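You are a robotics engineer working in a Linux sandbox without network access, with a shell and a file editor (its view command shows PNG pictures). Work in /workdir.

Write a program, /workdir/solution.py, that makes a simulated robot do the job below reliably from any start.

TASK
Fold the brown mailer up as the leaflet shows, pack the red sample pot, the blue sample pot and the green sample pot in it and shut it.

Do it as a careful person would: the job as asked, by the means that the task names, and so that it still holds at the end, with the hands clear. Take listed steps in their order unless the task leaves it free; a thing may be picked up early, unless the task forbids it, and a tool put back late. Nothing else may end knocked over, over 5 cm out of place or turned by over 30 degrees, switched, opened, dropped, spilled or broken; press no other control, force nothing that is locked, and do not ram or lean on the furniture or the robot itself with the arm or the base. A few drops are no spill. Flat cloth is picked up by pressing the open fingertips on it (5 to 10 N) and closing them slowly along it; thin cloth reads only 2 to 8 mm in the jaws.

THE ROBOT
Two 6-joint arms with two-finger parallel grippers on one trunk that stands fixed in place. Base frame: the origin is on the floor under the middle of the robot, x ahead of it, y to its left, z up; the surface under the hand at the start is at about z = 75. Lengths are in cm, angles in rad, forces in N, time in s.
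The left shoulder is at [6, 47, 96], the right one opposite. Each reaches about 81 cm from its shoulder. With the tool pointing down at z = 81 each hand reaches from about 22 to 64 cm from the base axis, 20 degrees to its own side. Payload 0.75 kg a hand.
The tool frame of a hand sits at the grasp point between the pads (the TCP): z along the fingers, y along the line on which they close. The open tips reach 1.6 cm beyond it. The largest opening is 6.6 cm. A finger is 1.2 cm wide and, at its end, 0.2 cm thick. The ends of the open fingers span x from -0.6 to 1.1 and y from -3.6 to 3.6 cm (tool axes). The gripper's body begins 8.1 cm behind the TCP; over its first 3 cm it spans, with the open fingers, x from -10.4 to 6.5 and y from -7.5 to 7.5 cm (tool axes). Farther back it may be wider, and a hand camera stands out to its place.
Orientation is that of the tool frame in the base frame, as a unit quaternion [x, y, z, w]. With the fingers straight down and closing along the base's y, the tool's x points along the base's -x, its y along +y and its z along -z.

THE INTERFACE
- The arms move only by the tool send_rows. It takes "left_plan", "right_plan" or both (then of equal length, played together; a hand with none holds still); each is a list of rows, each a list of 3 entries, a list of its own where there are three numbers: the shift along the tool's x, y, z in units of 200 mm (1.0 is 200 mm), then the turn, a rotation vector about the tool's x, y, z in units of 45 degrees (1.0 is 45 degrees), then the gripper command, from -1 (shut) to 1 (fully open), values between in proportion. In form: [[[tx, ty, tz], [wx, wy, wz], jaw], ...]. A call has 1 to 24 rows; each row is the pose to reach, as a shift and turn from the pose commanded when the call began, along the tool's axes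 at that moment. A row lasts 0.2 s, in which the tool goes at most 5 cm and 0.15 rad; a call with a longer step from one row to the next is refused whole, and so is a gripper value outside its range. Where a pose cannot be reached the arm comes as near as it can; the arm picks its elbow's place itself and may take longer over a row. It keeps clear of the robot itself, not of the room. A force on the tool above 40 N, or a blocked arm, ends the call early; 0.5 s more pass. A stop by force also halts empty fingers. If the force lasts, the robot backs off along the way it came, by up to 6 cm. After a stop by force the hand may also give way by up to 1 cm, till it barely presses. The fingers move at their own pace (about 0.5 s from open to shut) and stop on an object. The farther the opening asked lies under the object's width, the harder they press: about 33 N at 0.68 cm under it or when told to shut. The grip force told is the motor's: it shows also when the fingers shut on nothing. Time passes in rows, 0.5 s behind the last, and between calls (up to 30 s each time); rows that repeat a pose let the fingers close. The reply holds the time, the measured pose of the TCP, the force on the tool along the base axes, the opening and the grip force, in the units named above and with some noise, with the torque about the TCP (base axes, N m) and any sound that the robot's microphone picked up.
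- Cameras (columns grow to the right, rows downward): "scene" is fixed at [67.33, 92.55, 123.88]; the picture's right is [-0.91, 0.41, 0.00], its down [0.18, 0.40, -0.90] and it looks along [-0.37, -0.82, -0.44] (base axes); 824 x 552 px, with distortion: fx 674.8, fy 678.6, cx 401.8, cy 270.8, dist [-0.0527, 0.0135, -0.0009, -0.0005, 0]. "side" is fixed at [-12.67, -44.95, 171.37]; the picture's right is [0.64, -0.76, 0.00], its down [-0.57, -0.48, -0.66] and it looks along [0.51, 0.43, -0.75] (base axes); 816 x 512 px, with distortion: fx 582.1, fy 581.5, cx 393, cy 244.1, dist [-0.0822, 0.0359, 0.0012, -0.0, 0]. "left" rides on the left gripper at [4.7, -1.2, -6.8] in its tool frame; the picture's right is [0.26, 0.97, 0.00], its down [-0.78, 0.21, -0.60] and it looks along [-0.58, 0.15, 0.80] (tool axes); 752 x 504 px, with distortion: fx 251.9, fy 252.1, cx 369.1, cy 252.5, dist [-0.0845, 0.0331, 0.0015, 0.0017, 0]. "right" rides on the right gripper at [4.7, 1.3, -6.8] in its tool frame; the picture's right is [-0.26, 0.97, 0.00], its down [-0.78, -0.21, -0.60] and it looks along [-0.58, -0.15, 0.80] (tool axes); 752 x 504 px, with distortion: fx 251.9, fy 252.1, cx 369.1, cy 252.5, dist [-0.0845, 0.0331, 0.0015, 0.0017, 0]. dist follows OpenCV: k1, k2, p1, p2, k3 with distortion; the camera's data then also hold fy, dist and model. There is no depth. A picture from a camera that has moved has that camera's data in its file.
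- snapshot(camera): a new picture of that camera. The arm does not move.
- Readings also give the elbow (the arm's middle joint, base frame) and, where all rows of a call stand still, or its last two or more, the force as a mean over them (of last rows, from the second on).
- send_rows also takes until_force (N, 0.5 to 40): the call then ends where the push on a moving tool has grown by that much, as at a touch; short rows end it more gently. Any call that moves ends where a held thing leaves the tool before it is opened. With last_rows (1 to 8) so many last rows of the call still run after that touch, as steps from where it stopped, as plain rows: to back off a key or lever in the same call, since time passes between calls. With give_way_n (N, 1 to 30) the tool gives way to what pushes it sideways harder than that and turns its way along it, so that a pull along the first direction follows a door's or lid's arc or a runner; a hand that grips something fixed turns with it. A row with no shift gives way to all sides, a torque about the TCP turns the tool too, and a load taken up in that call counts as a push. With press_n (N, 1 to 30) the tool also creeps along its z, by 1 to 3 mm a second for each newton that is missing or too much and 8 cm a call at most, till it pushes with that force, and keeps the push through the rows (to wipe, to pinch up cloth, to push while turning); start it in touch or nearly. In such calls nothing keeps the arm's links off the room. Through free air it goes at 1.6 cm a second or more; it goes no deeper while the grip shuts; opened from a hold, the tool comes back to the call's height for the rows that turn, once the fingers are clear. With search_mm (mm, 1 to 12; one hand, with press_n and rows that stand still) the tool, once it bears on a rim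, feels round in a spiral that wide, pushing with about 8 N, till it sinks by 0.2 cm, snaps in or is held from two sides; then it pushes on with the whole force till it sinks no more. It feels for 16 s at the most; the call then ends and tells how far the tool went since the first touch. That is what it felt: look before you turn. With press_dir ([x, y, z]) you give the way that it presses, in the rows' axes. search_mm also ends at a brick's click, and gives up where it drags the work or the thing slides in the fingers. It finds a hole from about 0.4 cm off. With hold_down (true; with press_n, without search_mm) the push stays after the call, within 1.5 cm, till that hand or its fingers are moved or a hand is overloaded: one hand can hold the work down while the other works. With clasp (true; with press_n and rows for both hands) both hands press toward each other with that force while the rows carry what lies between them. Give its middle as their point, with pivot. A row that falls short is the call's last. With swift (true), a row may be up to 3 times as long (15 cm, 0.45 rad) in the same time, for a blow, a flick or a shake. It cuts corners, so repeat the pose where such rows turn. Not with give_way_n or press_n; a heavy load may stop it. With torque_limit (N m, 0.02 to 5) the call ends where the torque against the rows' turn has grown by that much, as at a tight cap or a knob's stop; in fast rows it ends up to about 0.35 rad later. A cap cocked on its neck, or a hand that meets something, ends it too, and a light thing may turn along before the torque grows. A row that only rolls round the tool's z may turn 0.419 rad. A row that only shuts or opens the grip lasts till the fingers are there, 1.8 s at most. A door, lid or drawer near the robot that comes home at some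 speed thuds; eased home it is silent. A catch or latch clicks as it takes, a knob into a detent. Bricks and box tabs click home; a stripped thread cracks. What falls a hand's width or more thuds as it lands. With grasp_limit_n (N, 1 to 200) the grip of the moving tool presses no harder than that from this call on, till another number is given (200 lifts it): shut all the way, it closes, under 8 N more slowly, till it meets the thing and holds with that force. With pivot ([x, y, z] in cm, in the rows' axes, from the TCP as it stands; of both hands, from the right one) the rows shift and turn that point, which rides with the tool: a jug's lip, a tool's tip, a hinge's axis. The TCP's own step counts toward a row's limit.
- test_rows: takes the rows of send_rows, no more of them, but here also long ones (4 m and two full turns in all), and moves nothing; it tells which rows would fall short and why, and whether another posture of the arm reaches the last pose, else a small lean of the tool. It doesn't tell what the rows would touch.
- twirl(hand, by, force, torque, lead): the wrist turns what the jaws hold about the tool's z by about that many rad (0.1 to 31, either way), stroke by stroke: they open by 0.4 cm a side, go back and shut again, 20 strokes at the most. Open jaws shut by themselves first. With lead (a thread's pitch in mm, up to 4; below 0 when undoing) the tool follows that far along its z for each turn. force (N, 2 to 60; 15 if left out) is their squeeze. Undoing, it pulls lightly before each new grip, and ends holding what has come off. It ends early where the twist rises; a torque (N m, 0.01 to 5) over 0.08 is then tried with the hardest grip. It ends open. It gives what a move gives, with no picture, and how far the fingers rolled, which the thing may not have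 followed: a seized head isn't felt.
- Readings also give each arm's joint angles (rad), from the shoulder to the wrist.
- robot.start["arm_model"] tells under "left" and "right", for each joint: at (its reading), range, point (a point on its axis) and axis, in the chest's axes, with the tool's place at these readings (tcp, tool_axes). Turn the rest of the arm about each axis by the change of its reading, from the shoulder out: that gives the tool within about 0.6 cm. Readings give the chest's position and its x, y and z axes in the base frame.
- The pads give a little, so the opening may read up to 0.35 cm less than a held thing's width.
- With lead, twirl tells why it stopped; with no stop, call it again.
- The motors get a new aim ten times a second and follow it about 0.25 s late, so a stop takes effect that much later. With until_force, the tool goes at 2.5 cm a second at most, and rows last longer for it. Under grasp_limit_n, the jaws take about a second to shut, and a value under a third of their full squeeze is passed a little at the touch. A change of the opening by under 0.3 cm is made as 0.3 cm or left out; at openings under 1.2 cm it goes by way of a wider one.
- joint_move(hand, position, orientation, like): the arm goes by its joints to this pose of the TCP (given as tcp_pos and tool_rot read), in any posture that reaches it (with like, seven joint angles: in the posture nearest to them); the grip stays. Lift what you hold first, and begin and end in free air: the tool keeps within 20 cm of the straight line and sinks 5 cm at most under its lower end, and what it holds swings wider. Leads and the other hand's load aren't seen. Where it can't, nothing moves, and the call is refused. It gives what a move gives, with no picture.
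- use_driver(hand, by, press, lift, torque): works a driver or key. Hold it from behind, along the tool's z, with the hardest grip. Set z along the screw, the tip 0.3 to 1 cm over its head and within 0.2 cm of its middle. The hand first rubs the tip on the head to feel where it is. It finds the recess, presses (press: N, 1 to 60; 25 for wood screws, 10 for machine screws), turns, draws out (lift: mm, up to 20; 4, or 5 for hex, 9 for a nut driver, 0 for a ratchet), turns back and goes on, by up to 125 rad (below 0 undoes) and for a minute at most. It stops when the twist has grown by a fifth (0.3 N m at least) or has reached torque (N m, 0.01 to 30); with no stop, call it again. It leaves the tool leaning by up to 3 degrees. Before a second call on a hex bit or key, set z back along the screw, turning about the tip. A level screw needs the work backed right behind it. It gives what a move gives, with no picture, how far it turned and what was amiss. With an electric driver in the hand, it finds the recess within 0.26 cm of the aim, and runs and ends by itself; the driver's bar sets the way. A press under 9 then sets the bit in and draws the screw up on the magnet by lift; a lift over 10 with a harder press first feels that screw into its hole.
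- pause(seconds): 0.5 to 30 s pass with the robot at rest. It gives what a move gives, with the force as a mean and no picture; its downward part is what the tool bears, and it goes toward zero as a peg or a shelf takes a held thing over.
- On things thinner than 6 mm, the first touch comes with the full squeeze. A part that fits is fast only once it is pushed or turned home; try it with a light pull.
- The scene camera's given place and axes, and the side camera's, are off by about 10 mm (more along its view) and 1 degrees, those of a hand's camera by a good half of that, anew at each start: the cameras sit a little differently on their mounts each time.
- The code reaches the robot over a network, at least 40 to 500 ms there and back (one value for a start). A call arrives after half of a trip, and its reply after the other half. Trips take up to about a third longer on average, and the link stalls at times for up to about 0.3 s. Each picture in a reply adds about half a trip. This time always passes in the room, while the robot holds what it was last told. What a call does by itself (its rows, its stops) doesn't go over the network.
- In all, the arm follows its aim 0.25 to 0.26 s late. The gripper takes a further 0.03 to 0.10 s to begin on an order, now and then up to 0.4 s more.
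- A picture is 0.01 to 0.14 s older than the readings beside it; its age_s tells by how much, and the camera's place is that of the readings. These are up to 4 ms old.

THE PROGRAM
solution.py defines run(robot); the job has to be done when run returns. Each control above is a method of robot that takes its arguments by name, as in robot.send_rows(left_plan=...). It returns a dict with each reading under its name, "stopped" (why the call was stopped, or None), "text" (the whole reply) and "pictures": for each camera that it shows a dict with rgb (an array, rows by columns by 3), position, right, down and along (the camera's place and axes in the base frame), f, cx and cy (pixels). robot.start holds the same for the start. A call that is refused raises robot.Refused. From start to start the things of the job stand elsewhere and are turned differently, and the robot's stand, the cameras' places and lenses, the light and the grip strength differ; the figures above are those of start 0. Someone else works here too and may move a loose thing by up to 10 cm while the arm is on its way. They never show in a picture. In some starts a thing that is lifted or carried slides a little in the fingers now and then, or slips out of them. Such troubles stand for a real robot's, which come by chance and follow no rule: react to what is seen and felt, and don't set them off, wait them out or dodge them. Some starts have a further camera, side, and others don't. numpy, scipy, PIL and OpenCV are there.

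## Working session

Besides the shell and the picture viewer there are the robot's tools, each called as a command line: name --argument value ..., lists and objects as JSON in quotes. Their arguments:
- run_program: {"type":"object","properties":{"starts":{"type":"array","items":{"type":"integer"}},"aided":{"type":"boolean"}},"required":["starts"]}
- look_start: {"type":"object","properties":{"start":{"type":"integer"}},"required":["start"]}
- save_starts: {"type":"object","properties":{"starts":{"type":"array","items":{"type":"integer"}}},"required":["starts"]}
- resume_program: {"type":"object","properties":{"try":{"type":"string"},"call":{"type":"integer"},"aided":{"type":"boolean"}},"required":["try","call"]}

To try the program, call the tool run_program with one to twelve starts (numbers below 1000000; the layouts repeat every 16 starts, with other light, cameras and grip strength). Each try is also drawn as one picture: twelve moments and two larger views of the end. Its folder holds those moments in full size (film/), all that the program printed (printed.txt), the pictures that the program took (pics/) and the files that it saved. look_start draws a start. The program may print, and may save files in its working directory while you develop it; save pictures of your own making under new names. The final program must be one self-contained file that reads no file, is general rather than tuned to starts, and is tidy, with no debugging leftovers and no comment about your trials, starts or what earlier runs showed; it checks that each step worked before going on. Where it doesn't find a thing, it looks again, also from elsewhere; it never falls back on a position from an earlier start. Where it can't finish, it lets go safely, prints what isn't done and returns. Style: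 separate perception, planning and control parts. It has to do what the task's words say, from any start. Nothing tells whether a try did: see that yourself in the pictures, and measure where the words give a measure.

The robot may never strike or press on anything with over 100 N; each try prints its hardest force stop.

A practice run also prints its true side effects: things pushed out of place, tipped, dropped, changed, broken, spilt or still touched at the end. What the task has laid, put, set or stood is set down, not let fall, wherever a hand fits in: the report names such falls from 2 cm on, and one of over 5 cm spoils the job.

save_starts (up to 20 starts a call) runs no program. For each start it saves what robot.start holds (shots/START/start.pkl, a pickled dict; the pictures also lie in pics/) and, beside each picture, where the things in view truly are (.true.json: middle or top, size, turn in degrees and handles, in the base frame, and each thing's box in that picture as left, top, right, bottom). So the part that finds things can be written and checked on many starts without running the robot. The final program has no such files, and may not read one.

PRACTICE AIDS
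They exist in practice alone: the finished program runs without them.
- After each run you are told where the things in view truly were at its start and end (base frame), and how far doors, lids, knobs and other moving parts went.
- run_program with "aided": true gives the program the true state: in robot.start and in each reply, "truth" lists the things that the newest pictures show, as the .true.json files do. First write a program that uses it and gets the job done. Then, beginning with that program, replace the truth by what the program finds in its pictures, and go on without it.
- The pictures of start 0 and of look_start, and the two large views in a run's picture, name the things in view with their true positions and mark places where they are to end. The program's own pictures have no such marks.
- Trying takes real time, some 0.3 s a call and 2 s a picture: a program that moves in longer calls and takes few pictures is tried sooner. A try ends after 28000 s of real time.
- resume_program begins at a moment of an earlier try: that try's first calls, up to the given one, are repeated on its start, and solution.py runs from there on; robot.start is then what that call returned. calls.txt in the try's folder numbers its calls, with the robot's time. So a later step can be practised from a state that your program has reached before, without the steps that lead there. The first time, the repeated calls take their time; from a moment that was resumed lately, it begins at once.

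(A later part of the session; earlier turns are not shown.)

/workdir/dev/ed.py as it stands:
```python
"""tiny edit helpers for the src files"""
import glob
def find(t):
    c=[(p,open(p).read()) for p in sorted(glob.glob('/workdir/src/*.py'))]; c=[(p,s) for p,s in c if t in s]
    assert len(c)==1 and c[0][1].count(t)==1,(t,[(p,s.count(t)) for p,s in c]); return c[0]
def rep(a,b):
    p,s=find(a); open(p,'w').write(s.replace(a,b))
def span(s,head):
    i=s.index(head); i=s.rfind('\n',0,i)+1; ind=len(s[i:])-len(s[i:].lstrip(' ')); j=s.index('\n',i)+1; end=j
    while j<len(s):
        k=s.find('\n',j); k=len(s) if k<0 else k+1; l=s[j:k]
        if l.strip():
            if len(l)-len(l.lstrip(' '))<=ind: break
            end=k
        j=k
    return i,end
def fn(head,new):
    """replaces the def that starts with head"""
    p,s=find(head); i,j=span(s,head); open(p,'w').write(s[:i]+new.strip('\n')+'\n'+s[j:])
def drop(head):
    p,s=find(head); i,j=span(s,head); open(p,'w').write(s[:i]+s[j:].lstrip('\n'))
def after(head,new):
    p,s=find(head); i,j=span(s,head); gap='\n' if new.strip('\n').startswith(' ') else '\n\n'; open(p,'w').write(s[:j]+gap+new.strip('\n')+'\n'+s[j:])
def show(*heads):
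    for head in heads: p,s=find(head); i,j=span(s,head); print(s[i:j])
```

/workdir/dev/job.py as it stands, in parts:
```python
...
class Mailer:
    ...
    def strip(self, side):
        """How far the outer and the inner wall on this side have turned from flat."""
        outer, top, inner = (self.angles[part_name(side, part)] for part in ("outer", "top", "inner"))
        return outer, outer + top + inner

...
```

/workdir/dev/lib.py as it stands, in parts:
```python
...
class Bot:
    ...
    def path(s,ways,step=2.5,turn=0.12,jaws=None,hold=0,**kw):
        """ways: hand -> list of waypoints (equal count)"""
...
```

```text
start 39: the program ran to its end; ended at 1004 s after 524 calls; force stops 0; side effects: none; picture: runs/068_start39/film.png
truly, at the start (base frame, cm): brown mailer middle [40.5, 14.2, 75.1], turned -54.0 degrees; red sample pot middle [38.6, -16.9, 77.2], turned 146.0 degrees; brown mailer inside top [40.8, 14.5, 75.3], turned -54.0 degrees; blue sample pot middle [34.4, -23.1, 77.2], turned 146.0 degrees; green sample pot middle [30.2, -29.3, 77.2], turned 146.0 degrees; sample board middle [34.4, -23.1, 75.2], turned 146.0 degrees; brown mailer front wall middle [33.2, 8.9, 75.1], turned to 0.0 degrees (shut 90.0, open 0.0); old toothbrush middle [48.0, -36.0, 75.8], turned -86.0 degrees; brown mailer left front ear middle [26.4, 18.4, 75.1], turned to -0.0 degrees (shut 90.0, open 0.0); brown mailer left outer wall middle [33.1, 24.3, 75.1], turned to -0.0 degrees (shut 90.0, open 0.0); brown mailer right front ear middle [40.1, -0.4, 75.1], turned to -0.0 degrees (shut 90.0, open 0.0); spray bottle trigger middle [48.0, -50.8, 97.5], turned to -0.0 degrees (shut 0.0, open 20.0); brown mailer left wall top middle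 [31.0, 27.1, 75.1], turned to 0.0 degrees (shut 90.0, open 0.0); brown mailer right outer wall middle [47.8, 4.1, 75.1], turned to -0.0 degrees (shut 90.0, open 0.0); brown mailer back wall middle [47.8, 19.6, 75.1], turned to -0.0 degrees (shut 90.0, open 0.0); brown mailer left inner wall middle [29.0, 29.9, 75.1], turned to 0.0 degrees (shut 90.0, open 0.0)
truly, at the end (base frame, cm): brown mailer middle [34.1, 15.2, 75.1], turned -91.0 degrees; red sample pot middle [38.6, -16.9, 77.2], turned 146.0 degrees; brown mailer inside top [34.5, 15.2, 75.3], turned -91.0 degrees; blue sample pot middle [34.4, -23.1, 77.2], turned 146.0 degrees; green sample pot middle [30.2, -29.3, 77.2], turned 146.0 degrees; sample board middle [34.4, -23.1, 75.2], turned 146.0 degrees; brown mailer left lid wing middle [41.5, 25.5, 87.2], turned to 0.9 degrees (shut 90.0, open 0.0); brown mailer left inner wall middle [34.6, 34.6, 75.4], turned to 0.9 degrees (shut 90.0, open 0.0); brown mailer left front ear middle [28.7, 26.9, 78.2], turned to 4.8 degrees (shut 90.0, open 0.0); brown mailer left wall top middle [34.5, 31.1, 75.2], turned to 0.8 degrees (shut 90.0, open 0.0); brown mailer right wall top middle [33.8, 2.0, 80.4], turned to 52.5 degrees (shut 90.0, open 0.0); brown mailer right lid wing middle [41.1, 4.5, 87.2], turned to -1.1 degrees (shut 90.0, open 0.0); brown mailer left outer wall middle [34.4, 27.7, 75.2], turned to 0.7 degrees (shut 90.0, open 0.0); brown mailer left back ear middle [40.4, 26.6, 78.2], turned to 5.0 degrees (shut 90.0, open 0.0); brown mailer right inner wall middle [33.9, 5.1, 81.4], turned to 63.9 degrees (shut 90.0, open 0.0); brown mailer right outer wall middle [33.9, 3.9, 77.6], turned to 51.8 degrees (shut 90.0, open 0.0)
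truly, parts that move: brown mailer front wall turns from 90 (shut) to 0 (open) degrees: 0 at the start, 0 to 149.5 on the way, 89.7 at the end; brown mailer left front ear turns from 90 (shut) to 0 (open) degrees: -0 at the start, -28.4 to 100.6 on the way, 4.8 at the end; brown mailer left outer wall turns from 90 (shut) to 0 (open) degrees: -0 at the start, -0.1 to 3.2 on the way, 0.7 at the end; brown mailer right front ear turns from 90 (shut) to 0 (open) degrees: -0 at the start, -33.2 to 160.6 on the way, 89 at the end; spray bottle trigger turns from 0 (shut) to 20 (open) degrees: -0 at the start, -0 to -0 on the way, -0 at the end; brown mailer left wall top turns from 90 (shut) to 0 (open) degrees: 0 at the start, -0.9 to 6 on the way, 0.8 at the end; brown mailer right outer wall turns from 90 (shut) to 0 (open) degrees: -0 at the start, -11.9 to 91.1 on the way, 51.8 at the end; brown mailer back wall turns from 90 (shut) to 0 (open) degrees: -0 at the start, -0.1 to 149.5 on the way, 84 at the end

start 40: the program ran to its end; ended at 566 s after 282 calls; force stops 0; side effects: none; picture: runs/068_start40/film.png
truly, at the start (base frame, cm): brown mailer middle [41.7, 24.4, 75.1], turned -51.0 degrees; red sample pot middle [28.3, 0.1, 77.2], turned -95.0 degrees; brown mailer inside top [42.0, 24.7, 75.3], turned -51.0 degrees; blue sample pot middle [35.7, -0.6, 77.2], turned -95.0 degrees; green sample pot middle [43.2, -1.3, 77.2], turned -95.0 degrees; brown mailer left back ear middle [41.2, 39.1, 75.1], turned to 0.0 degrees (shut 90.0, open 0.0); brown mailer left lid wing middle [49.0, 44.0, 75.1], turned to 0.0 degrees (shut 90.0, open 0.0); brown mailer back wall middle [48.7, 30.1, 75.1], turned to -0.0 degrees (shut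 90.0, open 0.0); brown mailer lid middle [55.6, 35.8, 75.1], turned to -0.0 degrees (shut 90.0, open 0.0); brown mailer left outer wall middle [33.8, 34.1, 75.1], turned to -0.0 degrees (shut 90.0, open 0.0); brown mailer left wall top middle [31.6, 36.8, 75.1], turned to 0.0 degrees (shut 90.0, open 0.0); brown mailer left inner wall middle [29.4, 39.5, 75.1], turned to 0.0 degrees (shut 90.0, open 0.0); blue cold water paddle middle [75.0, 34.8, 95.0], turned to -0.0 degrees (shut 0.0, open 20.0); brown mailer tuck flap middle [62.2, 41.1, 75.1], turned to -0.0 degrees (shut 90.0, open 0.0); red hot water paddle middle [75.4, 45.1, 95.0], turned to -0.0 degrees (shut 0.0, open 20.0); sample board middle [35.7, -0.6, 75.2], turned -95.0 degrees
truly, at the end (base frame, cm): brown mailer middle [40.8, 27.7, 75.2], turned -108.0 degrees; red sample pot middle [28.3, 0.1, 77.2], turned -95.0 degrees; brown mailer inside top [41.2, 27.6, 75.3], turned -108.0 degrees; blue sample pot middle [35.7, -0.6, 77.2], turned -95.0 degrees; green sample pot middle [43.2, -1.3, 77.2], turned -95.0 degrees; brown mailer left front ear middle [39.0, 40.5, 78.2], turned to 5.9 degrees (shut 90.0, open 0.0); spray bottle trigger middle [48.1, -35.7, 97.5], turned to -0.0 degrees (shut 0.0, open 20.0); brown mailer front wall middle [35.2, 29.6, 78.3], turned to 89.0 degrees (shut 90.0, open 0.0); brown mailer left lid wing middle [53.3, 34.7, 86.7], turned to -0.1 degrees (shut 90.0, open 0.0); brown mailer left outer wall middle [44.7, 39.6, 75.2], turned to 0.3 degrees (shut 90.0, open 0.0); brown mailer left wall top middle [45.8, 42.9, 75.2], turned to 0.5 degrees (shut 90.0, open 0.0); brown mailer left inner wall middle [46.9, 46.2, 75.2], turned to -0.1 degrees (shut 90.0, open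 0.0); brown mailer tuck flap middle [52.5, 23.9, 94.7], turned to 0.0 degrees (shut 90.0, open 0.0); brown mailer lid middle [50.0, 24.7, 86.6], turned to -0.0 degrees (shut 90.0, open 0.0); brown mailer left back ear middle [50.7, 36.7, 78.1], turned to 5.7 degrees (shut 90.0, open 0.0); old toothbrush middle [48.0, -21.0, 75.8], turned -86.0 degrees
truly, parts that move: brown mailer left back ear turns from 90 (shut) to 0 (open) degrees: 0 at the start, -29.9 to 104 on the way, 5.7 at the end; brown mailer left lid wing turns from 90 (shut) to 0 (open) degrees: 0 at the start, -0.1 to 0.1 on the way, -0.1 at the end; brown mailer back wall turns from 90 (shut) to 0 (open) degrees: -0 at the start, -0.1 to 90.6 on the way, 72.1 at the end; brown mailer lid turns from 90 (shut) to 0 (open) degrees: -0 at the start, -0 to 1.2 on the way, -0 at the end; brown mailer left outer wall turns from 90 (shut) to 0 (open) degrees: -0 at the start, -0.1 to 2.3 on the way, 0.3 at the end; brown mailer left wall top turns from 90 (shut) to 0 (open) degrees: 0 at the start, 0 to 1.1 on the way, 0.5 at the end; brown mailer left inner wall turns from 90 (shut) to 0 (open) degrees: 0 at the start, -0.1 to 0 on the way, -0.1 at the end; blue cold water paddle turns from 0 (shut) to 20 (open) degrees: -0 at the start, -0 to -0 on the way, -0 at the end

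start 42: the program ran to its end; ended at 879 s after 470 calls; force stops 1, the hardest at 40 N; side effects: none; picture: runs/068_start42/film.png
truly, at the start (base frame, cm): brown mailer middle [26.6, 32.2, 75.1], turned -101.0 degrees; red sample pot middle [33.6, -3.0, 77.2], turned 175.0 degrees; brown mailer inside top [27.0, 32.1, 75.3], turned -101.0 degrees; blue sample pot middle [33.0, -10.4, 77.2], turned 175.0 degrees; green sample pot middle [32.4, -17.9, 77.2], turned 175.0 degrees; sample board middle [33.0, -10.4, 75.2], turned 175.0 degrees; red hot water paddle middle [70.4, 40.1, 95.0], turned to -0.0 degrees (shut 0.0, open 20.0); brown mailer left back ear middle [37.6, 41.8, 75.1], turned to 0.0 degrees (shut 90.0, open 0.0); brown mailer left lid wing middle [46.3, 39.0, 75.1], turned to 0.0 degrees (shut 90.0, open 0.0); blue cold water paddle middle [70.0, 29.8, 95.0], turned to -0.0 degrees (shut 0.0, open 20.0); old toothbrush middle [43.0, -26.0, 75.8], turned -86.0 degrees; brown mailer right inner wall middle [22.8, 13.1, 75.1], turned to 0.0 degrees (shut 90.0, open 0.0); brown mailer left outer wall middle [29.0, 44.4, 75.1], turned to -0.0 degrees (shut 90.0, open 0.0); brown mailer left wall top middle [29.7, 47.9, 75.1], turned to 0.0 degrees (shut 90.0, open 0.0); brown mailer back wall middle [35.5, 30.4, 75.1], turned to -0.0 degrees (shut 90.0, open 0.0); brown mailer right back ear middle [33.1, 19.1, 75.1], turned to 0.0 degrees (shut 90.0, open 0.0)
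truly, at the end (base frame, cm): brown mailer middle [33.7, 15.2, 75.1], turned -77.0 degrees; red sample pot middle [33.5, -4.2, 77.2], turned 175.0 degrees; brown mailer inside top [34.1, 15.3, 75.3], turned -77.0 degrees; blue sample pot middle [32.8, -11.7, 77.2], turned 175.0 degrees; green sample pot middle [32.1, -19.1, 77.2], turned 175.0 degrees; spray bottle trigger middle [43.0, -40.8, 97.5], turned to -0.0 degrees (shut 0.0, open 20.0); brown mailer left lid wing middle [40.0, 27.5, 86.9], turned to 0.7 degrees (shut 90.0, open 0.0); brown mailer left inner wall middle [29.4, 34.2, 75.4], turned to 1.0 degrees (shut 90.0, open 0.0); sample board middle [32.8, -11.7, 75.2], turned 175.0 degrees; brown mailer left wall top middle [30.2, 30.8, 75.2], turned to 1.0 degrees (shut 90.0, open 0.0); brown mailer left back ear middle [37.4, 28.0, 78.1], turned to 5.0 degrees (shut 90.0, open 0.0); brown mailer left front ear middle [25.5, 25.3, 78.2], turned to 5.0 degrees (shut 90.0, open 0.0); old toothbrush middle [43.0, -26.0, 75.8], turned -86.0 degrees; brown mailer right inner wall middle [36.4, 3.6, 83.4], turned to 9.6 degrees (shut 90.0, open 0.0); brown mailer left outer wall middle [30.9, 27.4, 75.2], turned to 0.6 degrees (shut 90.0, open 0.0); brown mailer right wall top middle [36.7, 2.2, 80.3], turned to 55.0 degrees (shut 90.0, open 0.0)
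truly, parts that move: red hot water paddle turns from 0 (shut) to 20 (open) degrees: -0 at the start, -0 to -0 on the way, -0 at the end; brown mailer left back ear turns from 90 (shut) to 0 (open) degrees: 0 at the start, -29.8 to 103.6 on the way, 5 at the end; brown mailer left lid wing turns from 90 (shut) to 0 (open) degrees: 0 at the start, 0 to 1 on the way, 0.7 at the end; blue cold water paddle turns from 0 (shut) to 20 (open) degrees: -0 at the start, -0 to -0 on the way, -0 at the end; brown mailer right inner wall turns from 90 (shut) to 0 (open) degrees: 0 at the start, -10.4 to 41.7 on the way, 9.6 at the end; brown mailer left outer wall turns from 90 (shut) to 0 (open) degrees: -0 at the start, -0 to 2.8 on the way, 0.6 at the end; brown mailer left wall top turns from 90 (shut) to 0 (open) degrees: 0 at the start, -0.3 to 5.7 on the way, 1 at the end; brown mailer back wall turns from 90 (shut) to 0 (open) degrees: -0 at the start, -0.2 to 149 on the way, 75.8 at the end

start 43: the program ran to its end; ended at 928 s after 443 calls; force stops 0; side effects: none; picture: runs/068_start43/film.png
truly, at the start (base frame, cm): brown mailer middle [36.1, 9.7, 75.1], turned -80.0 degrees; red sample pot middle [37.0, -18.8, 77.2], turned -85.0 degrees; brown mailer inside top [36.5, 9.7, 75.3], turned -80.0 degrees; blue sample pot middle [44.4, -18.1, 77.2], turned -85.0 degrees; green sample pot middle [51.9, -17.4, 77.2], turned -85.0 degrees; brown mailer front wall middle [27.2, 8.1, 75.1], turned to 0.0 degrees (shut 90.0, open 0.0); brown mailer left outer wall middle [34.0, 22.0, 75.1], turned to -0.0 degrees (shut 90.0, open 0.0); brown mailer left front ear middle [25.4, 19.6, 75.1], turned to -0.0 degrees (shut 90.0, open 0.0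); brown mailer back wall middle [45.1, 11.2, 75.1], turned to -0.0 degrees (shut 90.0, open 0.0); brown mailer left wall top middle [33.4, 25.4, 75.1], turned to 0.0 degrees (shut 90.0, open 0.0); brown mailer left back ear middle [42.9, 22.6, 75.1], turned to 0.0 degrees (shut 90.0, open 0.0); brown mailer left inner wall middle [32.8, 28.8, 75.1], turned to 0.0 degrees (shut 90.0, open 0.0); brown mailer right outer wall middle [38.3, -2.6, 75.1], turned to -0.0 degrees (shut 90.0, open 0.0); brown mailer right front ear middle [29.3, -3.3, 75.1], turned to -0.0 degrees (shut 90.0, open 0.0); brown mailer right back ear middle [46.9, -0.3, 75.1], turned to 0.0 degrees (shut 90.0, open 0.0); brown mailer right wall top middle [38.9, -6.1, 75.1], turned to 0.0 degrees (shut 90.0, open 0.0)
truly, at the end (base frame, cm): brown mailer middle [35.3, 13.2, 75.1], turned -78.0 degrees; red sample pot middle [37.0, -18.8, 77.2], turned -85.0 degrees; brown mailer inside top [35.7, 13.3, 75.3], turned -78.0 degrees; blue sample pot middle [44.4, -18.1, 77.2], turned -85.0 degrees; green sample pot middle [51.9, -17.4, 77.2], turned -85.0 degrees; brown mailer left lid wing middle [40.6, 25.1, 87.1], turned to 0.9 degrees (shut 90.0, open 0.0); brown mailer left inner wall middle [31.3, 32.2, 75.4], turned to 1.0 degrees (shut 90.0, open 0.0); brown mailer left wall top middle [32.0, 28.9, 75.2], turned to 0.9 degrees (shut 90.0, open 0.0); brown mailer left front ear middle [27.4, 23.4, 78.2], turned to 4.8 degrees (shut 90.0, open 0.0); brown mailer right wall top middle [38.1, 0.1, 80.3], turned to 46.1 degrees (shut 90.0, open 0.0); brown mailer left back ear middle [38.9, 25.8, 78.2], turned to 5.2 degrees (shut 90.0, open 0.0); brown mailer right inner wall middle [37.5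, 2.7, 82.2], turned to 53.0 degrees (shut 90.0, open 0.0); sample board middle [44.4, -18.1, 75.2], turned -85.0 degrees; brown mailer left outer wall middle [32.8, 25.5, 75.2], turned to 0.7 degrees (shut 90.0, open 0.0); brown mailer right lid wing middle [45.0, 4.5, 87.1], turned to 0.0 degrees (shut 90.0, open 0.0); brown mailer right front ear middle [33.9, 3.9, 78.2], turned to 92.4 degrees (shut 90.0, open 0.0)
truly, parts that move: brown mailer front wall turns from 90 (shut) to 0 (open) degrees: 0 at the start, 0 to 149.5 on the way, 89.6 at the end; brown mailer left outer wall turns from 90 (shut) to 0 (open) degrees: -0 at the start, -0.1 to 3 on the way, 0.7 at the end; brown mailer left front ear turns from 90 (shut) to 0 (open) degrees: -0 at the start, -29.7 to 102.4 on the way, 4.8 at the end; brown mailer back wall turns from 90 (shut) to 0 (open) degrees: -0 at the start, -0.1 to 149.6 on the way, 81.7 at the end; brown mailer left wall top turns from 90 (shut) to 0 (open) degrees: 0 at the start, -0.3 to 5.7 on the way, 0.9 at the end; brown mailer left back ear turns from 90 (shut) to 0 (open) degrees: 0 at the start, -30.7 to 104.7 on the way, 5.2 at the end; brown mailer left inner wall turns from 90 (shut) to 0 (open) degrees: 0 at the start, -0.3 to 5 on the way, 1 at the end; brown mailer right outer wall turns from 90 (shut) to 0 (open) degrees: -0 at the start, -9.6 to 91 on the way, 49.4 at the end

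start 45: the program ran to its end; ended at 132 s after 84 calls; force stops 0; side effects: none; picture: runs/068_start45/film.png
truly, at the start (base frame, cm): brown mailer middle [28.3, 8.8, 75.1], turned -58.0 degrees; red sample pot middle [28.0, -35.4, 77.2], turned 16.0 degrees; brown mailer inside top [28.6, 9.0, 75.3], turned -58.0 degrees; blue sample pot middle [25.9, -28.2, 77.2], turned 16.0 degrees; green sample pot middle [23.8, -21.0, 77.2], turned 16.0 degrees; spray bottle trigger middle [43.0, -55.8, 97.5], turned to -0.0 degrees (shut 0.0, open 20.0); brown mailer right outer wall middle [35.0, -1.8, 75.1], turned to -0.0 degrees (shut 90.0, open 0.0); brown mailer right back ear middle [42.0, 3.8, 75.1], turned to 0.0 degrees (shut 90.0, open 0.0); brown mailer right wall top middle [36.8, -4.7, 75.1], turned to 0.0 degrees (shut 90.0, open 0.0); brown mailer back wall middle [35.9, 13.7, 75.1], turned to -0.0 degrees (shut 90.0, open 0.0); brown mailer right inner wall middle [38.7, -7.6, 75.1], turned to 0.0 degrees (shut 90.0, open 0.0); brown mailer right front ear middle [27.0, -5.8, 75.1], turned to -0.0 degrees (shut 90.0, open 0.0); brown mailer right lid wing middle [49.1, 9.5, 75.1], turned to 0.0 degrees (shut 90.0, open 0.0); brown mailer front wall middle [20.7, 4.0, 75.1], turned to 0.0 degrees (shut 90.0, open 0.0); brown mailer lid middle [43.5, 18.4, 75.1], turned to -0.0 degrees (shut 90.0, open 0.0); spray bottle middle [46.5, -57.0, 88.5], turned -20.0 degrees
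truly, at the end (base frame, cm): brown mailer middle [28.3, 8.8, 75.1], turned -58.0 degrees; red sample pot middle [28.0, -35.4, 77.2], turned 16.0 degrees; brown mailer inside top [28.6, 9.0, 75.3], turned -58.0 degrees; blue sample pot middle [25.9, -28.2, 77.2], turned 16.0 degrees; green sample pot middle [23.8, -21.0, 77.2], turned 16.0 degrees; sample board middle [25.9, -28.2, 75.2], turned 16.0 degrees; brown mailer right front ear middle [27.0, -5.8, 75.1], turned to -0.0 degrees (shut 90.0, open 0.0); brown mailer right inner wall middle [38.7, -7.6, 75.1], turned to 0.0 degrees (shut 90.0, open 0.0); brown mailer right wall top middle [36.8, -4.7, 75.1], turned to 0.0 degrees (shut 90.0, open 0.0); brown mailer left lid wing middle [37.9, 27.3, 75.1], turned to 0.0 degrees (shut 90.0, open 0.0); brown mailer right outer wall middle [35.0, -1.8, 75.1], turned to -0.0 degrees (shut 90.0, open 0.0); brown mailer left back ear middle [29.6, 23.4, 75.1], turned to 0.0 degrees (shut 90.0, open 0.0); brown mailer left inner wall middle [17.9, 25.2, 75.1], turned to 0.0 degrees (shut 90.0, open 0.0); brown mailer left wall top middle [19.7, 22.3, 75.1], turned to 0.0 degrees (shut 90.0, open 0.0); old toothbrush middle [43.0, -41.0, 75.8], turned -86.0 degrees; brown mailer front wall middle [20.7, 4.0, 75.1], turned to 0.0 degrees (shut 90.0, open 0.0)
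truly, parts that move: spray bottle trigger turns from 0 (shut) to 20 (open) degrees: -0 at the start, -0 to -0 on the way, -0 at the end; brown mailer right outer wall turns from 90 (shut) to 0 (open) degrees: -0 at the start, -0 to -0 on the way, -0 at the end; brown mailer right back ear turns from 90 (shut) to 0 (open) degrees: 0 at the start, 0 to 0 on the way, 0 at the end; brown mailer right wall top turns from 90 (shut) to 0 (open) degrees: 0 at the start, 0 to 0 on the way, 0 at the end; brown mailer back wall turns from 90 (shut) to 0 (open) degrees: -0 at the start, -0 to -0 on the way, -0 at the end; brown mailer right inner wall turns from 90 (shut) to 0 (open) degrees: 0 at the start, 0 to 0 on the way, 0 at the end; brown mailer right front ear turns from 90 (shut) to 0 (open) degrees: -0 at the start, -0 to -0 on the way, -0 at the end; brown mailer right lid wing turns from 90 (shut) to 0 (open) degrees: 0 at the start, 0 to 0 on the way, 0 at the end

start 46: the program ran to its end; ended at 896 s after 425 calls; force stops 0; side effects: none; picture: runs/068_start46/film.png
truly, at the start (base frame, cm): brown mailer middle [30.0, 16.7, 75.1], turned -85.0 degrees; red sample pot middle [39.6, -12.5, 77.2], turned -95.0 degrees; brown mailer inside top [30.4, 16.7, 75.3], turned -85.0 degrees; blue sample pot middle [47.1, -13.1, 77.2], turned -95.0 degrees; green sample pot middle [54.6, -13.7, 77.2], turned -95.0 degrees; brown mailer back wall middle [39.0, 17.4, 75.1], turned to -0.0 degrees (shut 90.0, open 0.0); brown mailer right outer wall middle [31.1, 4.2, 75.1], turned to -0.0 degrees (shut 90.0, open 0.0); brown mailer right back ear middle [39.9, 5.9, 75.1], turned to 0.0 degrees (shut 90.0, open 0.0); brown mailer right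 inner wall middle [31.7, -2.7, 75.1], turned to 0.0 degrees (shut 90.0, open 0.0); brown mailer right wall top middle [31.4, 0.7, 75.1], turned to 0.0 degrees (shut 90.0, open 0.0); brown mailer front wall middle [21.0, 15.9, 75.1], turned to -0.0 degrees (shut 90.0, open 0.0); brown mailer right front ear middle [22.1, 4.3, 75.1], turned to -0.0 degrees (shut 90.0, open 0.0); brown mailer lid middle [47.9, 18.2, 75.1], turned to -0.0 degrees (shut 90.0, open 0.0); brown mailer right lid wing middle [48.9, 7.7, 75.1], turned to 0.0 degrees (shut 90.0, open 0.0); brown mailer left outer wall middle [28.9, 29.1, 75.1], turned to -0.0 degrees (shut 90.0, open 0.0); brown mailer left back ear middle [37.9, 29.0, 75.1], turned to 0.0 degrees (shut 90.0, open 0.0)
truly, at the end (base frame, cm): brown mailer middle [33.9, 13.1, 75.1], turned -84.0 degrees; red sample pot middle [39.6, -12.8, 77.2], turned -94.0 degrees; brown mailer inside top [34.3, 13.2, 75.3], turned -84.0 degrees; blue sample pot middle [47.1, -13.3, 77.2], turned -94.0 degrees; green sample pot middle [54.6, -13.8, 77.2], turned -94.0 degrees; brown mailer left lid wing middle [39.9, 24.4, 87.2], turned to 0.3 degrees (shut 90.0, open 0.0); brown mailer left inner wall middle [31.8, 32.4, 75.3], turned to 1.0 degrees (shut 90.0, open 0.0); brown mailer right wall top middle [35.4, -0.2, 80.4], turned to 33.8 degrees (shut 90.0, open 0.0); brown mailer left wall top middle [32.2, 29.0, 75.2], turned to 0.9 degrees (shut 90.0, open 0.0); brown mailer left front ear middle [27.0, 24.0, 78.2], turned to 4.8 degrees (shut 90.0, open 0.0); brown mailer right inner wall middle [35.1, 2.6, 81.9], turned to 71.8 degrees (shut 90.0, open 0.0); brown mailer right lid wing middle [42.2, 3.4, 87.2], turned to -1.1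 degrees (shut 90.0, open 0.0); brown mailer left back ear middle [38.6, 25.3, 78.2], turned to 5.2 degrees (shut 90.0, open 0.0); brown mailer left outer wall middle [32.6, 25.5, 75.2], turned to 0.5 degrees (shut 90.0, open 0.0); spray bottle trigger middle [48.0, -45.8, 97.5], turned to -0.0 degrees (shut 0.0, open 20.0); brown mailer right outer wall middle [35.2, 1.8, 77.6], turned to 50.5 degrees (shut 90.0, open 0.0)
truly, parts that move: brown mailer back wall turns from 90 (shut) to 0 (open) degrees: -0 at the start, -0.1 to 149.2 on the way, 84.2 at the end; brown mailer right outer wall turns from 90 (shut) to 0 (open) degrees: -0 at the start, -9 to 90.5 on the way, 50.5 at the end; brown mailer right back ear turns from 90 (shut) to 0 (open) degrees: 0 at the start, -33.4 to 133.9 on the way, 82.1 at the end; brown mailer right inner wall turns from 90 (shut) to 0 (open) degrees: 0 at the start, 0 to 121.9 on the way, 71.8 at the end; brown mailer right wall top turns from 90 (shut) to 0 (open) degrees: 0 at the start, -0.6 to 61.8 on the way, 33.8 at the end; brown mailer front wall turns from 90 (shut) to 0 (open) degrees: -0 at the start, -0 to 149.3 on the way, 89.5 at the end; brown mailer right front ear turns from 90 (shut) to 0 (open) degrees: -0 at the start, -32 to 160.8 on the way, 89.2 at the end; brown mailer lid turns from 90 (shut) to 0 (open) degrees: -0 at the start, -0.3 to 0.9 on the way, -0.2 at the end
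```

```bash
cd /workdir; for s in 32 33 34 36 37 38 39 40 42 43 45 46; do echo "#### $s"; grep -E "Trouble|!!|FAILED" runs/068_start$s/log.txt | cut -c1-150 | sed -e 's/attempt>//' | paste - - | cut -c1-230; done
```

```text
#### 32
Trouble: the right back ear does not stay folded.	  !! [252] t=526 fold_ear
Trouble: no room to work on the mailer.	  !! [276] t=563 fold_ear>tip_up>g>choose_place
Trouble: no room to work on the mailer.	  !! [288] t=592 fold_ear>tip_up>g>choose_place
FAILED <function steps.<locals>.stage.<locals>.f at 0x7f750c2e0b80> Trouble('gave up') []	
#### 33
Trouble: the right wall does not stay rolled in.	  !! [375] t=774 lock_side
Trouble: the right wall does not stay rolled in.	  !! [427] t=877 lock_side
Trouble: the right wall does not stay rolled in.	  !! [482] t=989 lock_side
FAILED <function steps.<locals>.stage.<locals>.f at 0x7fe87d898cc0> Trouble('gave up') []	
#### 34
Trouble: the right back ear does not stay folded.	  !! [232] t=438 fold_ear
Trouble: the mailer does not look as it should.	  !! [263] t=479 look
Trouble: the mailer does not look as it should.	  !! [282] t=503 look
FAILED <function steps.<locals>.stage.<locals>.f at 0x7f9b114e4b80> Trouble('gave up') []	
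#### 36
Trouble: a move was stopped: stopped in row 11 (left hand): the force on the tool passed its limit at 40 N (the readings are from after the stop); the	  !! [113] t=159 raise_wall>slide>drag>g>follow>play
Trouble: the left arm did not get to its posture.	  !! [192] t=280 raise_wall>swing_wall>reach>begin>travel>jump
Trouble: the left arm did not get to its posture.	  !! [219] t=319 raise_wall>swing_wall>reach>begin>travel>jump
FAILED <function steps.<locals>.stage.<locals>.f at 0x7f92300b0a40> Trouble('gave up') []	
#### 37
Trouble: a move was stopped: stopped in row 3 (left hand): the force on the tool passed its limit at 40 N (the readings are from after the stop); the 	  !! [56] t=78 raise_wall>slide>drag>g>follow>play
Trouble: a move was stopped: stopped in row 5 (left hand): the force on the tool passed its limit at 40 N (the readings are from after the stop); the 	  !! [74] t=102 raise_wall>slide>drag>g>follow>play
Trouble: the front wall does not stay up.	  !! [224] t=418 raise_wall
Trouble: the left front ear does not come up.	  !! [303] t=563 raise_wall
Trouble: the left front ear does not come up.	  !! [384] t=710 raise_wall
FAILED <function steps.<locals>.stage.<locals>.f at 0x7f0714560ae0> Trouble('gave up') []	
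#### 38
Trouble: the left arm has no room for its path.	  !! [116] t=220 raise_wall>swing_wall>reach>begin
Trouble: the front wall does not stay up.	  !! [246] t=514 raise_wall
Trouble: the left front ear does not come up.	  !! [330] t=686 raise_wall
Trouble: the left front ear does not come up.	  !! [430] t=883 raise_wall
FAILED <function steps.<locals>.stage.<locals>.f at 0x7fa57ab39260> Trouble('gave up') []	
#### 39
Trouble: the mailer does not slide to its place.	  !! [168] t=256 raise_wall>slide
Trouble: the right wall does not stay rolled in.	  !! [413] t=802 lock_side
Trouble: the right wall does not stay rolled in.	  !! [465] t=898 lock_side
Trouble: the right wall does not stay rolled in.	  !! [514] t=990 lock_side
FAILED <function steps.<locals>.stage.<locals>.f at 0x7f687a688cc0> Trouble('gave up') []	
#### 40
Trouble: no room to work on the mailer.	  !! [260] t=497 fold_ear>tip_up>g>choose_place
Trouble: no room to work on the mailer.	  !! [270] t=525 fold_ear>tip_up>g>choose_place
Trouble: no room to work on the mailer.	  !! [279] t=549 fold_ear>tip_up>g>choose_place
FAILED <function steps.<locals>.stage.<locals>.f at 0x7f6c61818b80> Trouble('gave up') []	
#### 42
Trouble: a move was stopped: stopped in row 6 (left hand): the force on the tool passed its limit at 40 N (the readings are from after the stop); the 	  !! [61] t=84 raise_wall>slide>drag>g>follow>play
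Trouble: the right wall does not stay rolled in.	  !! [358] t=681 lock_side
Trouble: the right wall does not stay rolled in.	  !! [411] t=775 lock_side
Trouble: the right wall does not stay rolled in.	  !! [459] t=864 lock_side
FAILED <function steps.<locals>.stage.<locals>.f at 0x7fccf1afccc0> Trouble('gave up') []	
#### 43
Trouble: the right wall does not stay rolled in.	  !! [331] t=709 lock_side
Trouble: the right wall does not stay rolled in.	  !! [382] t=811 lock_side
Trouble: the right wall does not stay rolled in.	  !! [430] t=908 lock_side
FAILED <function steps.<locals>.stage.<locals>.f at 0x7f074dad8cc0> Trouble('gave up') []	
#### 45
Trouble: the left arm has no room for its path.	  !! [63] t=96 raise_wall>slide>drag>begin
Trouble: the left arm has no room for its path.	  !! [72] t=110 raise_wall>slide>drag>begin
Trouble: the left arm has no room for its path.	  !! [81] t=125 raise_wall>slide>drag>begin
FAILED <function steps.<locals>.stage.<locals>.f at 0x7f67c2e14a40> Trouble('gave up') []	
#### 46
Trouble: the right wall does not stay rolled in.	  !! [314] t=682 lock_side
Trouble: the right wall does not stay rolled in.	  !! [364] t=781 lock_side
Trouble: the right wall does not stay rolled in.	  !! [413] t=876 lock_side
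FAILED <function steps.<locals>.stage.<locals>.f at 0x7f34b1888cc0> Trouble('gave up') []	
```

```bash
cd /workdir && for s in 33 39 42 43 46; do echo "#### $s"; awk '/== step5/{f=1} f{print} /Trouble/{if(f)exit}' runs/068_start$s/log.txt | sed -E 's/ (lbe|lfe|lo|lt|li|lw|rw|lid|tuck)=-?[0-9]*//g' | cut -c1-250; done
```

```text
#### 33
== step5 done: call 318 t=639 cpu=1
  [335] look#20 m=1.00 e=314 [32.7 15.9 -0. ] z78.0 tilt [ -3.6 -10.5] front=90 back=83 rbe=98 rfe=92 ro=52 rt=20 ri=13 | TRUE [32.7, 16.1, 78.2] 1.0 tilt11 front=87 back=83 rbe=94 rfe=94 ro=52 rt=31 ri=2
  place [35.02 14.39 10.  ]
  [347] grip F=20 l tip [-5.6  3.9  3.5] err [-0.3  0.1  0. ] felt [-0. -0.  1.] w 0.2
  [352] look#21 m=0.99 e=257 [34.9 14.2 10.6] z76.5 tilt [-1.   8.6] front=90 back=82 rbe=98 rfe=92 ro=50 rt=21 ri=13 | TRUE [35.0, 14.4, 76.5] 11.0 tilt9 front=90 back=81 rbe=93 rfe=94 ro=51 rt=30 ri=2
  [375] look#22 m=0.99 e=250 [35.  14.3 10.8] z76.2 tilt [-0.5  6.4] front=87 back=84 rbe=98 rfe=92 ro=51 rt=47 ri=66 | TRUE [34.8, 14.6, 76.2] 12.0 tilt7 front=90 back=84 rbe=89 rfe=94 ro=51 rt=52 ri=6
Trouble: the right wall does not stay rolled in.
#### 39
== step5 done: call 351 t=669 cpu=0
  [367] look#26 m=1.00 e=311 [34.7 15.6 -0.4] z77.6 tilt [-2.5 -9.9] front=89 back=75 rbe=98 rfe=92 ro=51 rt=21 ri=10 | TRUE [34.5, 15.9, 77.8] 0.0 tilt10 front=88 back=74 rbe=74 rfe=95 ro=50 rt=30 ri=2
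  place [34.71 15.49 -0.44]
  [379] grip F=33 l tip [-6.   3.1  3.5] err [ 0.1 -0.1 -0. ] felt [0. 0. 1.] w 0.18
  [386] look#27 m=1.00 e=276 [34.5 15.1 -0.3] z76.1 tilt [-6.4  3. ] front=89 back=75 rbe=98 rfe=92 ro=49 rt=22 ri=10 | TRUE [34.2, 15.2, 76.1] 0.0 tilt6 front=84 back=74 rbe=73 rfe=95 ro=49 rt=30
  [391] look#28 m=1.00 e=225 [34.4 15.3 -0.9] z76.4 tilt [-0.6  8.4] front=89 back=75 rbe=98 rfe=92 ro=48 rt=24 ri=10 | TRUE [34.0, 15.6, 76.5] -1.0 tilt8 front=90 back=74 rbe=73 rfe=95 ro=48 rt=30
  [413] look#29 m=1.00 e=277 [34.4 15.2 -1.6] z76.3 tilt [-0.1  6.6] front=89 back=80 rbe=98 rfe=92 ro=49 rt=44 ri=56 | TRUE [33.8, 15.6, 76.3] -1.0 tilt7 front=90 back=80 rbe=78 rfe=92 ro=50 rt=32 ri=66
Trouble: the right wall does not stay rolled in.
#### 42
== step5 done: call 297 t=554 cpu=1
  [311] look#19 m=1.00 e=352 [40.9 16.3 -7.2] z78.0 tilt [ -2.8 -10.7] front=90 back=73 rbe=96 rfe=92 ro=51 rt=24 ri=7 | TRUE [41.4, 16.2, 78.1] -7.0 tilt11 front=87 back=72 rbe=73 rfe=95 ro=50 rt=30 ri=2
  place [33.02 15.89 10.  ]
  [327] grip F=22 l tip [-5.9  4.   3.5] err [ 0.  0. -0.] felt [-0.  0. -3.] w 0.19
  [332] look#20 m=0.99 e=235 [33.  15.7 10.2] z76.5 tilt [0.1 9. ] front=88 back=73 rbe=96 rfe=92 ro=49 rt=25 ri=7 | TRUE [33.4, 15.6, 76.5] 10.0 tilt9 front=90 back=72 rbe=72 rfe=95 ro=48 rt=30
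  [358] look#21 m=0.99 e=253 [32.9 15.8 10.7] z76.4 tilt [-0.2  6.8] front=89 back=73 rbe=96 rfe=92 ro=50 rt=43 ri=55 | TRUE [33.2, 15.8, 76.2] 10.0 tilt7 front=90 back=73 rbe=74 rfe=95 ro=50 rt=35 ri=20
Trouble: the right wall does not stay rolled in.
#### 43
== step5 done: call 270 t=568 cpu=1
  [287] look#17 m=1.00 e=287 [35.  16.3  0.3] z78.4 tilt [ -2.6 -11.2] front=91 back=75 rbe=96 rfe=92 ro=51 rt=17 ri=16 | TRUE [35.5, 16.0, 78.3] 0.0 tilt12 front=88 back=74 rbe=75 rfe=95 ro=51 rt=30 ri=2
  place [35.02 14.39 10.  ]
  [301] grip F=33 l tip [-5.9  3.9  3.5] err [0.  0.1 0. ] felt [-1.  2.  4.] w 0.19
  [306] look#18 m=0.99 e=223 [34.8 14.2 10.6] z76.5 tilt [-0.5  9. ] front=91 back=75 rbe=96 rfe=92 ro=49 rt=18 ri=16 | TRUE [35.2, 13.9, 76.5] 10.0 tilt8 front=90 back=74 rbe=74 rfe=95 ro=49 rt=30 ri=2
  [318] send_rows stopped in row 6 (right hand): the held thing left the tool; the commanded pose is now the measured one []
  [331] look#19 m=1.00 e=220 [34.9 14.5 10.9] z76.4 tilt [-1.5  6.4] front=92 back=76 rbe=96 rfe=92 ro=50 rt=32 ri=47 | TRUE [35.0, 14.3, 76.1] 10.0 tilt6 front=91 back=75 rbe=75 rfe=95 ro=51 rt=32 ri=41
Trouble: the right wall does not stay rolled in.
#### 46
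== step5 done: call 258 t=549 cpu=1
  [272] look#16 m=0.98 e=322 [34.8 15.9 -0.8] z77.4 tilt [-3.  -8.5] front=90 back=74 rbe=96 rfe=92 ro=50 rt=24 ri=9 | TRUE [34.6, 16.0, 77.6] 0.0 tilt9 front=87 back=74 rbe=74 rfe=94 ro=50 rt=30 ri=2
  place [35.02 14.39 10.  ]
  [285] grip F=27 l tip [-5.8  3.8  3.5] err [-0.1  0.2 -0. ] felt [-0.  0. -5.] w 0.2
  [291] look#17 m=0.97 e=251 [34.8 14.3 10. ] z76.5 tilt [-0.5  7.8] front=88 back=75 rbe=96 rfe=92 ro=49 rt=25 ri=9 | TRUE [34.7, 14.4, 76.4] 10.0 tilt8 front=90 back=74 rbe=73 rfe=93 ro=49 rt=30
  [314] look#18 m=0.99 e=274 [34.6 14.3  9.4] z76.3 tilt [-1.2  5.8] front=88 back=82 rbe=96 rfe=92 ro=49 rt=44 ri=60 | TRUE [34.3, 14.2, 76.1] 9.0 tilt6 front=90 back=82 rbe=87 rfe=90 ro=78 rt=36 ri=70
Trouble: the right wall does not stay rolled in.
```

```bash
cd /workdir && python3 - <<'E'
import sys; sys.path.insert(0,'dev')
from ed import *
show('def on_inner_wall','def strip_raise','def strip_shape','def ear_fold','def crease_moment','def strip(self','def rolled')
E
for r in 054 059; do echo "### $r"; sed -E 's/ (lbe|lfe|lo|lt|li|lw|rw|lid|tuck)=-?[0-9]*//g' runs/${r}_start3/log.txt | cut -c1-170 | head -34; done
```

```text
def on_inner_wall(side, outer, inner, u, radius):
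    """A point on the face of the inner wall that lay on the table, and the way in which it is pushed."""
    frame = Mailer(np.eye(4), strip_shape(side, outer, inner)).frames[part_name(side, "inner")]
    return apply(frame, [u, side * (STRIP_HINGE + WALL + STRIP_TOP + radius), -CARD / 2]), frame[:3, 2]

def strip_raise(side, lean=70):
    """Shut fingers go under a side strip and bend it up over the base."""
    ways = []
    for outer, inner in ((-6, -6), (8, 10), (20, 27), (35, 48), (50, 70), (65, 92), (78, 112), (90, 132), (92, 155)):
        point, onward = on_inner_wall(side, outer, inner, -1.5, 4.2)
        tip = point - onward * np.interp(inner, [0, 60], [1.8, 0.3])
        ways.append(Way(pose(leaning(-90 * side, lean), tip), 0.0, onward * crease_moment(max(outer, 0), 12) / 10.5))
    return [ways[0]._replace(pose=shifted(ways[0].pose, [0, 4.5 * side, 0.5])), *ways]

def strip_shape(side, outer, inner):
    """The creases of a side strip whose outer and inner walls have turned by these angles from flat."""
    top = np.interp(inner - outer, [0, 28, 100, 180], [0, 26, 40, 90])
    return {part_name(side, "outer"): outer, part_name(side, "top"): top, part_name(side, "inner"): inner - outer - top}

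def ear_fold(end, side, wall, lean=64):
    """Folds an ear in; a wall that leans outward comes upright under the push."""
    foot = np.array([HALF_DEPTH * end, HALF_WIDTH * side, 0])
    ways = flap_fold(foot + 2.7 * UP, np.array([0, side, 0]), np.array([-end, 0, 0]), leaning(-90 * side, lean), crease=5.6)
    return [placed(turn_about(foot, [0, end, 0], np.interp(i, [2, 6], [90 - wall, 0])), [way])[0] for i, way in enumerate(ways)]

def crease_moment(angle, length):
    """The moment (N cm) that a crease of this length takes to fold it so far."""
    return 2.2 * length * np.radians(min(angle, 0.4 * angle + 7.2))

    def strip(self, side):
        """How far the outer and the inner wall on this side have turned from flat."""
        outer, top, inner = (self.angles[part_name(side, part)] for part in ("outer", "top", "inner"))
        return outer, outer + top + inner

    def rolled(self, side):
        outer, inner = self.strip(side)
        return outer > 82 and inner > 255

### 054
  place [35.  14.4  0. ]
  [200] grip l tip [-5.7  0.7  3.5] err [-0.2  0.1  0. ] felt [-1.  1.  1.] w 0.19
  [206] look#1 m=1.00 e=220 [34.8 14.3 -0.8] tilt [ -0.7 -12.8] front=91 back=72 rbe=-4 rfe=-17 | TRUE [34.9, 14.2] -1.0 tilt13 front=88 back=72 rbe=-17 rfe=-17
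  [214] send_rows stopped in row 4 (right hand): the held thing left the tool; the commanded pose is now the measured one []
  [216] pinched F=0.9 r tip [ 5.3 -6.7  3.2] err [-0.3 -0.  -0.5] felt [ 1.  2. -1.] w 1.08
  [224] look#2 m=1.00 e=253 [34.7 14.4 -1.1] tilt [ -0.8 -12. ] front=91 back=83 rbe=95 rfe=-17 | TRUE [34.6, 14.3] -1.0 tilt12 front=89 back=83 rbe=97 rfe=-17
== step4 done: call 225 t=462 cpu=2
  [234] pinched F=1.6 r tip [-5.3 -6.5  2.5] err [ 0.2 -0.2  0.2] felt [ 1.  3. -1.] w 1.1
  [242] look#3 m=0.99 e=258 [34.6 14.5 -0.7] tilt [ -2.3 -10.6] front=102 back=83 rbe=95 rfe=92 | TRUE [34.7, 14.5] 0.0 tilt11 front=88 back=83 rbe=97 rfe=96
== step5 done: call 243 t=503 cpu=1
  [257] look#4 m=1.00 e=294 [34.6 14.4 -0.8] tilt [-3.  -9.7] front=102 back=84 rbe=95 rfe=92 ro=53 rt=19 ri=16 | TRUE [34.6, 14.5] 0.0 tilt10 front=87 back=83 rbe=97 rfe
== j.raise_strip(-1) done: call 258 t=542 cpu=1
  place [34.64 14.29 -0.83]
  [268] grip l tip [-5.8  3.   3.4] err [-0.1 -0.   0.1] felt [-1.  2.  5.] w 0.19
  [273] look#5 m=1.00 e=204 [34.5 14.  -1. ] tilt [0.8 8.2] front=102 back=83 rbe=95 rfe=92 ro=53 rt=19 ri=16 | TRUE [34.6, 14.1] -1.0 tilt8 front=89 back=82 rbe=96 rfe=9
== j.lower_side(-1) done: call 274 t=567 cpu=0
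  [284] st2 F=0.1 [-3.1, -9.1, 0.8] r tip [ 0.3 -9.8  9.7] err [ 0.7 -0.4  0.2] felt [0. 1. 0.] w 2.83
   TRUE [34.5, 14.1] -1.0 tilt8 front=90 back=81 rbe=96 rfe=96 ro=80 rt=43 ri=4
  [286] st3 F=0.1 [-3.8, -11.9, 0.2] r tip [ 0.1 -8.   8.9] err [ 0.9 -0.4  0.4] felt [0. 1. 0.] w 3.79
   TRUE [34.5, 14.1] -1.0 tilt8 front=90 back=81 rbe=96 rfe=96 ro=90 rt=51 ri=6
  [288] st4 F=0.1 [-3.6, -10.5, 3.0] r tip [ 0.  -7.6  8. ] err [ 1.  -0.5  0.4] felt [-1. -0.  1.] w 4.37
   TRUE [34.5, 14.1] -1.0 tilt8 front=90 back=81 rbe=96 rfe=96 ro=90 rt=63 ri=8
  [290] st5 F=0.2 [-2.5, -10.6, 3.0] r tip [-0.1 -7.4  6.8] err [ 1.1 -0.5  0.4] felt [ 0.  1. -0.] w 4.66
   TRUE [34.5, 14.1] -1.0 tilt8 front=90 back=82 rbe=97 rfe=96 ro=90 rt=77 ri=13
  [292] st6 F=0.1 [-0.3, -5.2, 5.0] r tip [-0.2 -7.2  5.7] err [ 1.2 -0.7  0.3] felt [-0.  0. -1.] w 4.66
   TRUE [34.5, 14.1] -1.0 tilt8 front=90 back=82 rbe=97 rfe=96 ro=91 rt=79 ri=28
  [294] st7 F=0.6 [-1.9, -3.8, 3.5] r tip [-0.3 -7.9  4.2] err [ 1.3 -0.2  0.8] felt [ 0.  0. -0.] w 4.39
   TRUE [34.5, 14.1] -1.0 tilt8 front=90 back=82 rbe=93 rfe=96 ro=90 rt=80 ri=54
  [296] st8 F=0.6 [0.1, 3.9, 4.3] r tip [-0.2 -8.5  3. ] err [1.2 0.3 1.2] felt [-1. -1.  1.] w 3.89
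   TRUE [34.5, 14.1] -1.0 tilt8 front=90 back=83 rbe=89 rfe=93 ro=88 rt=82 ri=70
  [298] held F=0.3 [-2.3, -3.6, 2.9] r tip [-0.2 -8.7  2.7] err [1.2 0.5 1.5] felt [-1. -1.  1.] w 3.89
   TRUE [34.5, 14.0] -1.0 tilt7 front=90 back=84 rbe=89 rfe=92 ro=89 rt=86 ri=71
  [300] st9 F=1.3 [1.3, 3.0, 5.0] r tip [-0.6 -8.7  1.7] err [1.6 0.4 1.6] felt [-1. -1.  1.] w 2.83
   TRUE [34.4, 13.9] -2.0 tilt7 front=90 back=84 rbe=89 rfe=90 ro=89 rt=86 ri=79
### 059
  [282] 230 F=0.6 [-0.6, -1.8, 3.5] r tip [-0.  -8.5  3.3] err [1.  0.2 1.1] felt [-1. -2.  2.] w 3.62
        [82.4, 89.2, 88.6, 79.0, 75.4]
  [284] held F=0.6 [-1.5, -1.4, 2.8] r tip [-0.1 -8.7  3.1] err [1.1 0.3 1.3] felt [-1. -2.  2.] w 3.62
        [83.1, 89.3, 88.7, 81.5, 76.3]
  [286] send_rows stopped in row 7 (right hand): the held thing left the tool; the commanded pose is now the measured one []
  [287] 270 F=9.2 [0.0, 0.5, 0.1] r tip [-0.3 -8.9  2.2] err [ 1.3 -0.1  0.5] felt [-1. -2.  1.] w 1.01
        [83.2, 89.6, 89.9, 69.4, 108.9]
  [290] 12 F=9.7 [6.1, 10.6, 10.4] r tip [-0.4 -9.1  2.1] err [0.3 0.2 0.1] felt [-1. -2. -1.] w 0.91
        [83.2, 89.5, 89.8, 74.0, 106.1]
  [292] 15 F=11.2 [7.2, 11.3, 11.4] r tip [-0.9 -9.2  1.8] err [0.4 0.1 0.2] felt [-1. -2. -2.] w 0.94
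        [83.3, 89.5, 89.8, 76.3, 103.9]
  [294] 4 F=9.8 [1.3, 1.7, -4.8] r tip [-0.9 -9.2  1.8] err [ 0.1 -0.   0. ] felt [-1. -1.  1.] w 0.94
        [83.4, 89.5, 89.8, 77.1, 103.2]
  [296] open F=0.1 [-1.7, -1.2, -3.4] r tip [-0.8 -9.1  1.9] err [-0.1 -0.1 -0.1] felt [-1. -1.  2.] w 3.05
        [83.4, 89.5, 89.7, 76.4, 102.8]
  [304] look#8 m=1.00 e=209 [34.5 13.8 -1.8] tilt [-0.1  7. ] front=102 back=84 rbe=95 rfe=92 ro=90 rt=90 ri=90 | TRUE [34.4, 13.9] -2.0 tilt7 front=90 back=83 rbe=90 rfe
== roll done: call 305 t=630 cpu=1
  [312] over F=25.2 [1.2, 2.6, 2.1] r tip [ 0.6 -8.7  7.6] err [-0.1 -0.1 -0. ] felt [-0. -0. -0.] w 0.0
        [83.4, 89.5, 89.7, 76.4, 102.8]
  [315] send_rows None ['heard: click, click']
  [315] 10 F=25.8 [4.0, -0.1, 14.6] r tip [ 0.2 -9.1  6.6] err [0.3 0.2 0.1] felt [-0. -0. -4.] w 0.0
        [85.2, 89.4, 89.6, 80.8, 98.5]
  [319] up F=25.2 [-0.4, -1.9, -4.4] r tip [ 0.1 -8.7 10.9] err [0.1 0.2 0.7] felt [ 0.  1. -1.] w 0.0
        [87.9, 89.5, 89.6, 80.8, 98.5]
== press done: call 321 t=652 cpu=0
```

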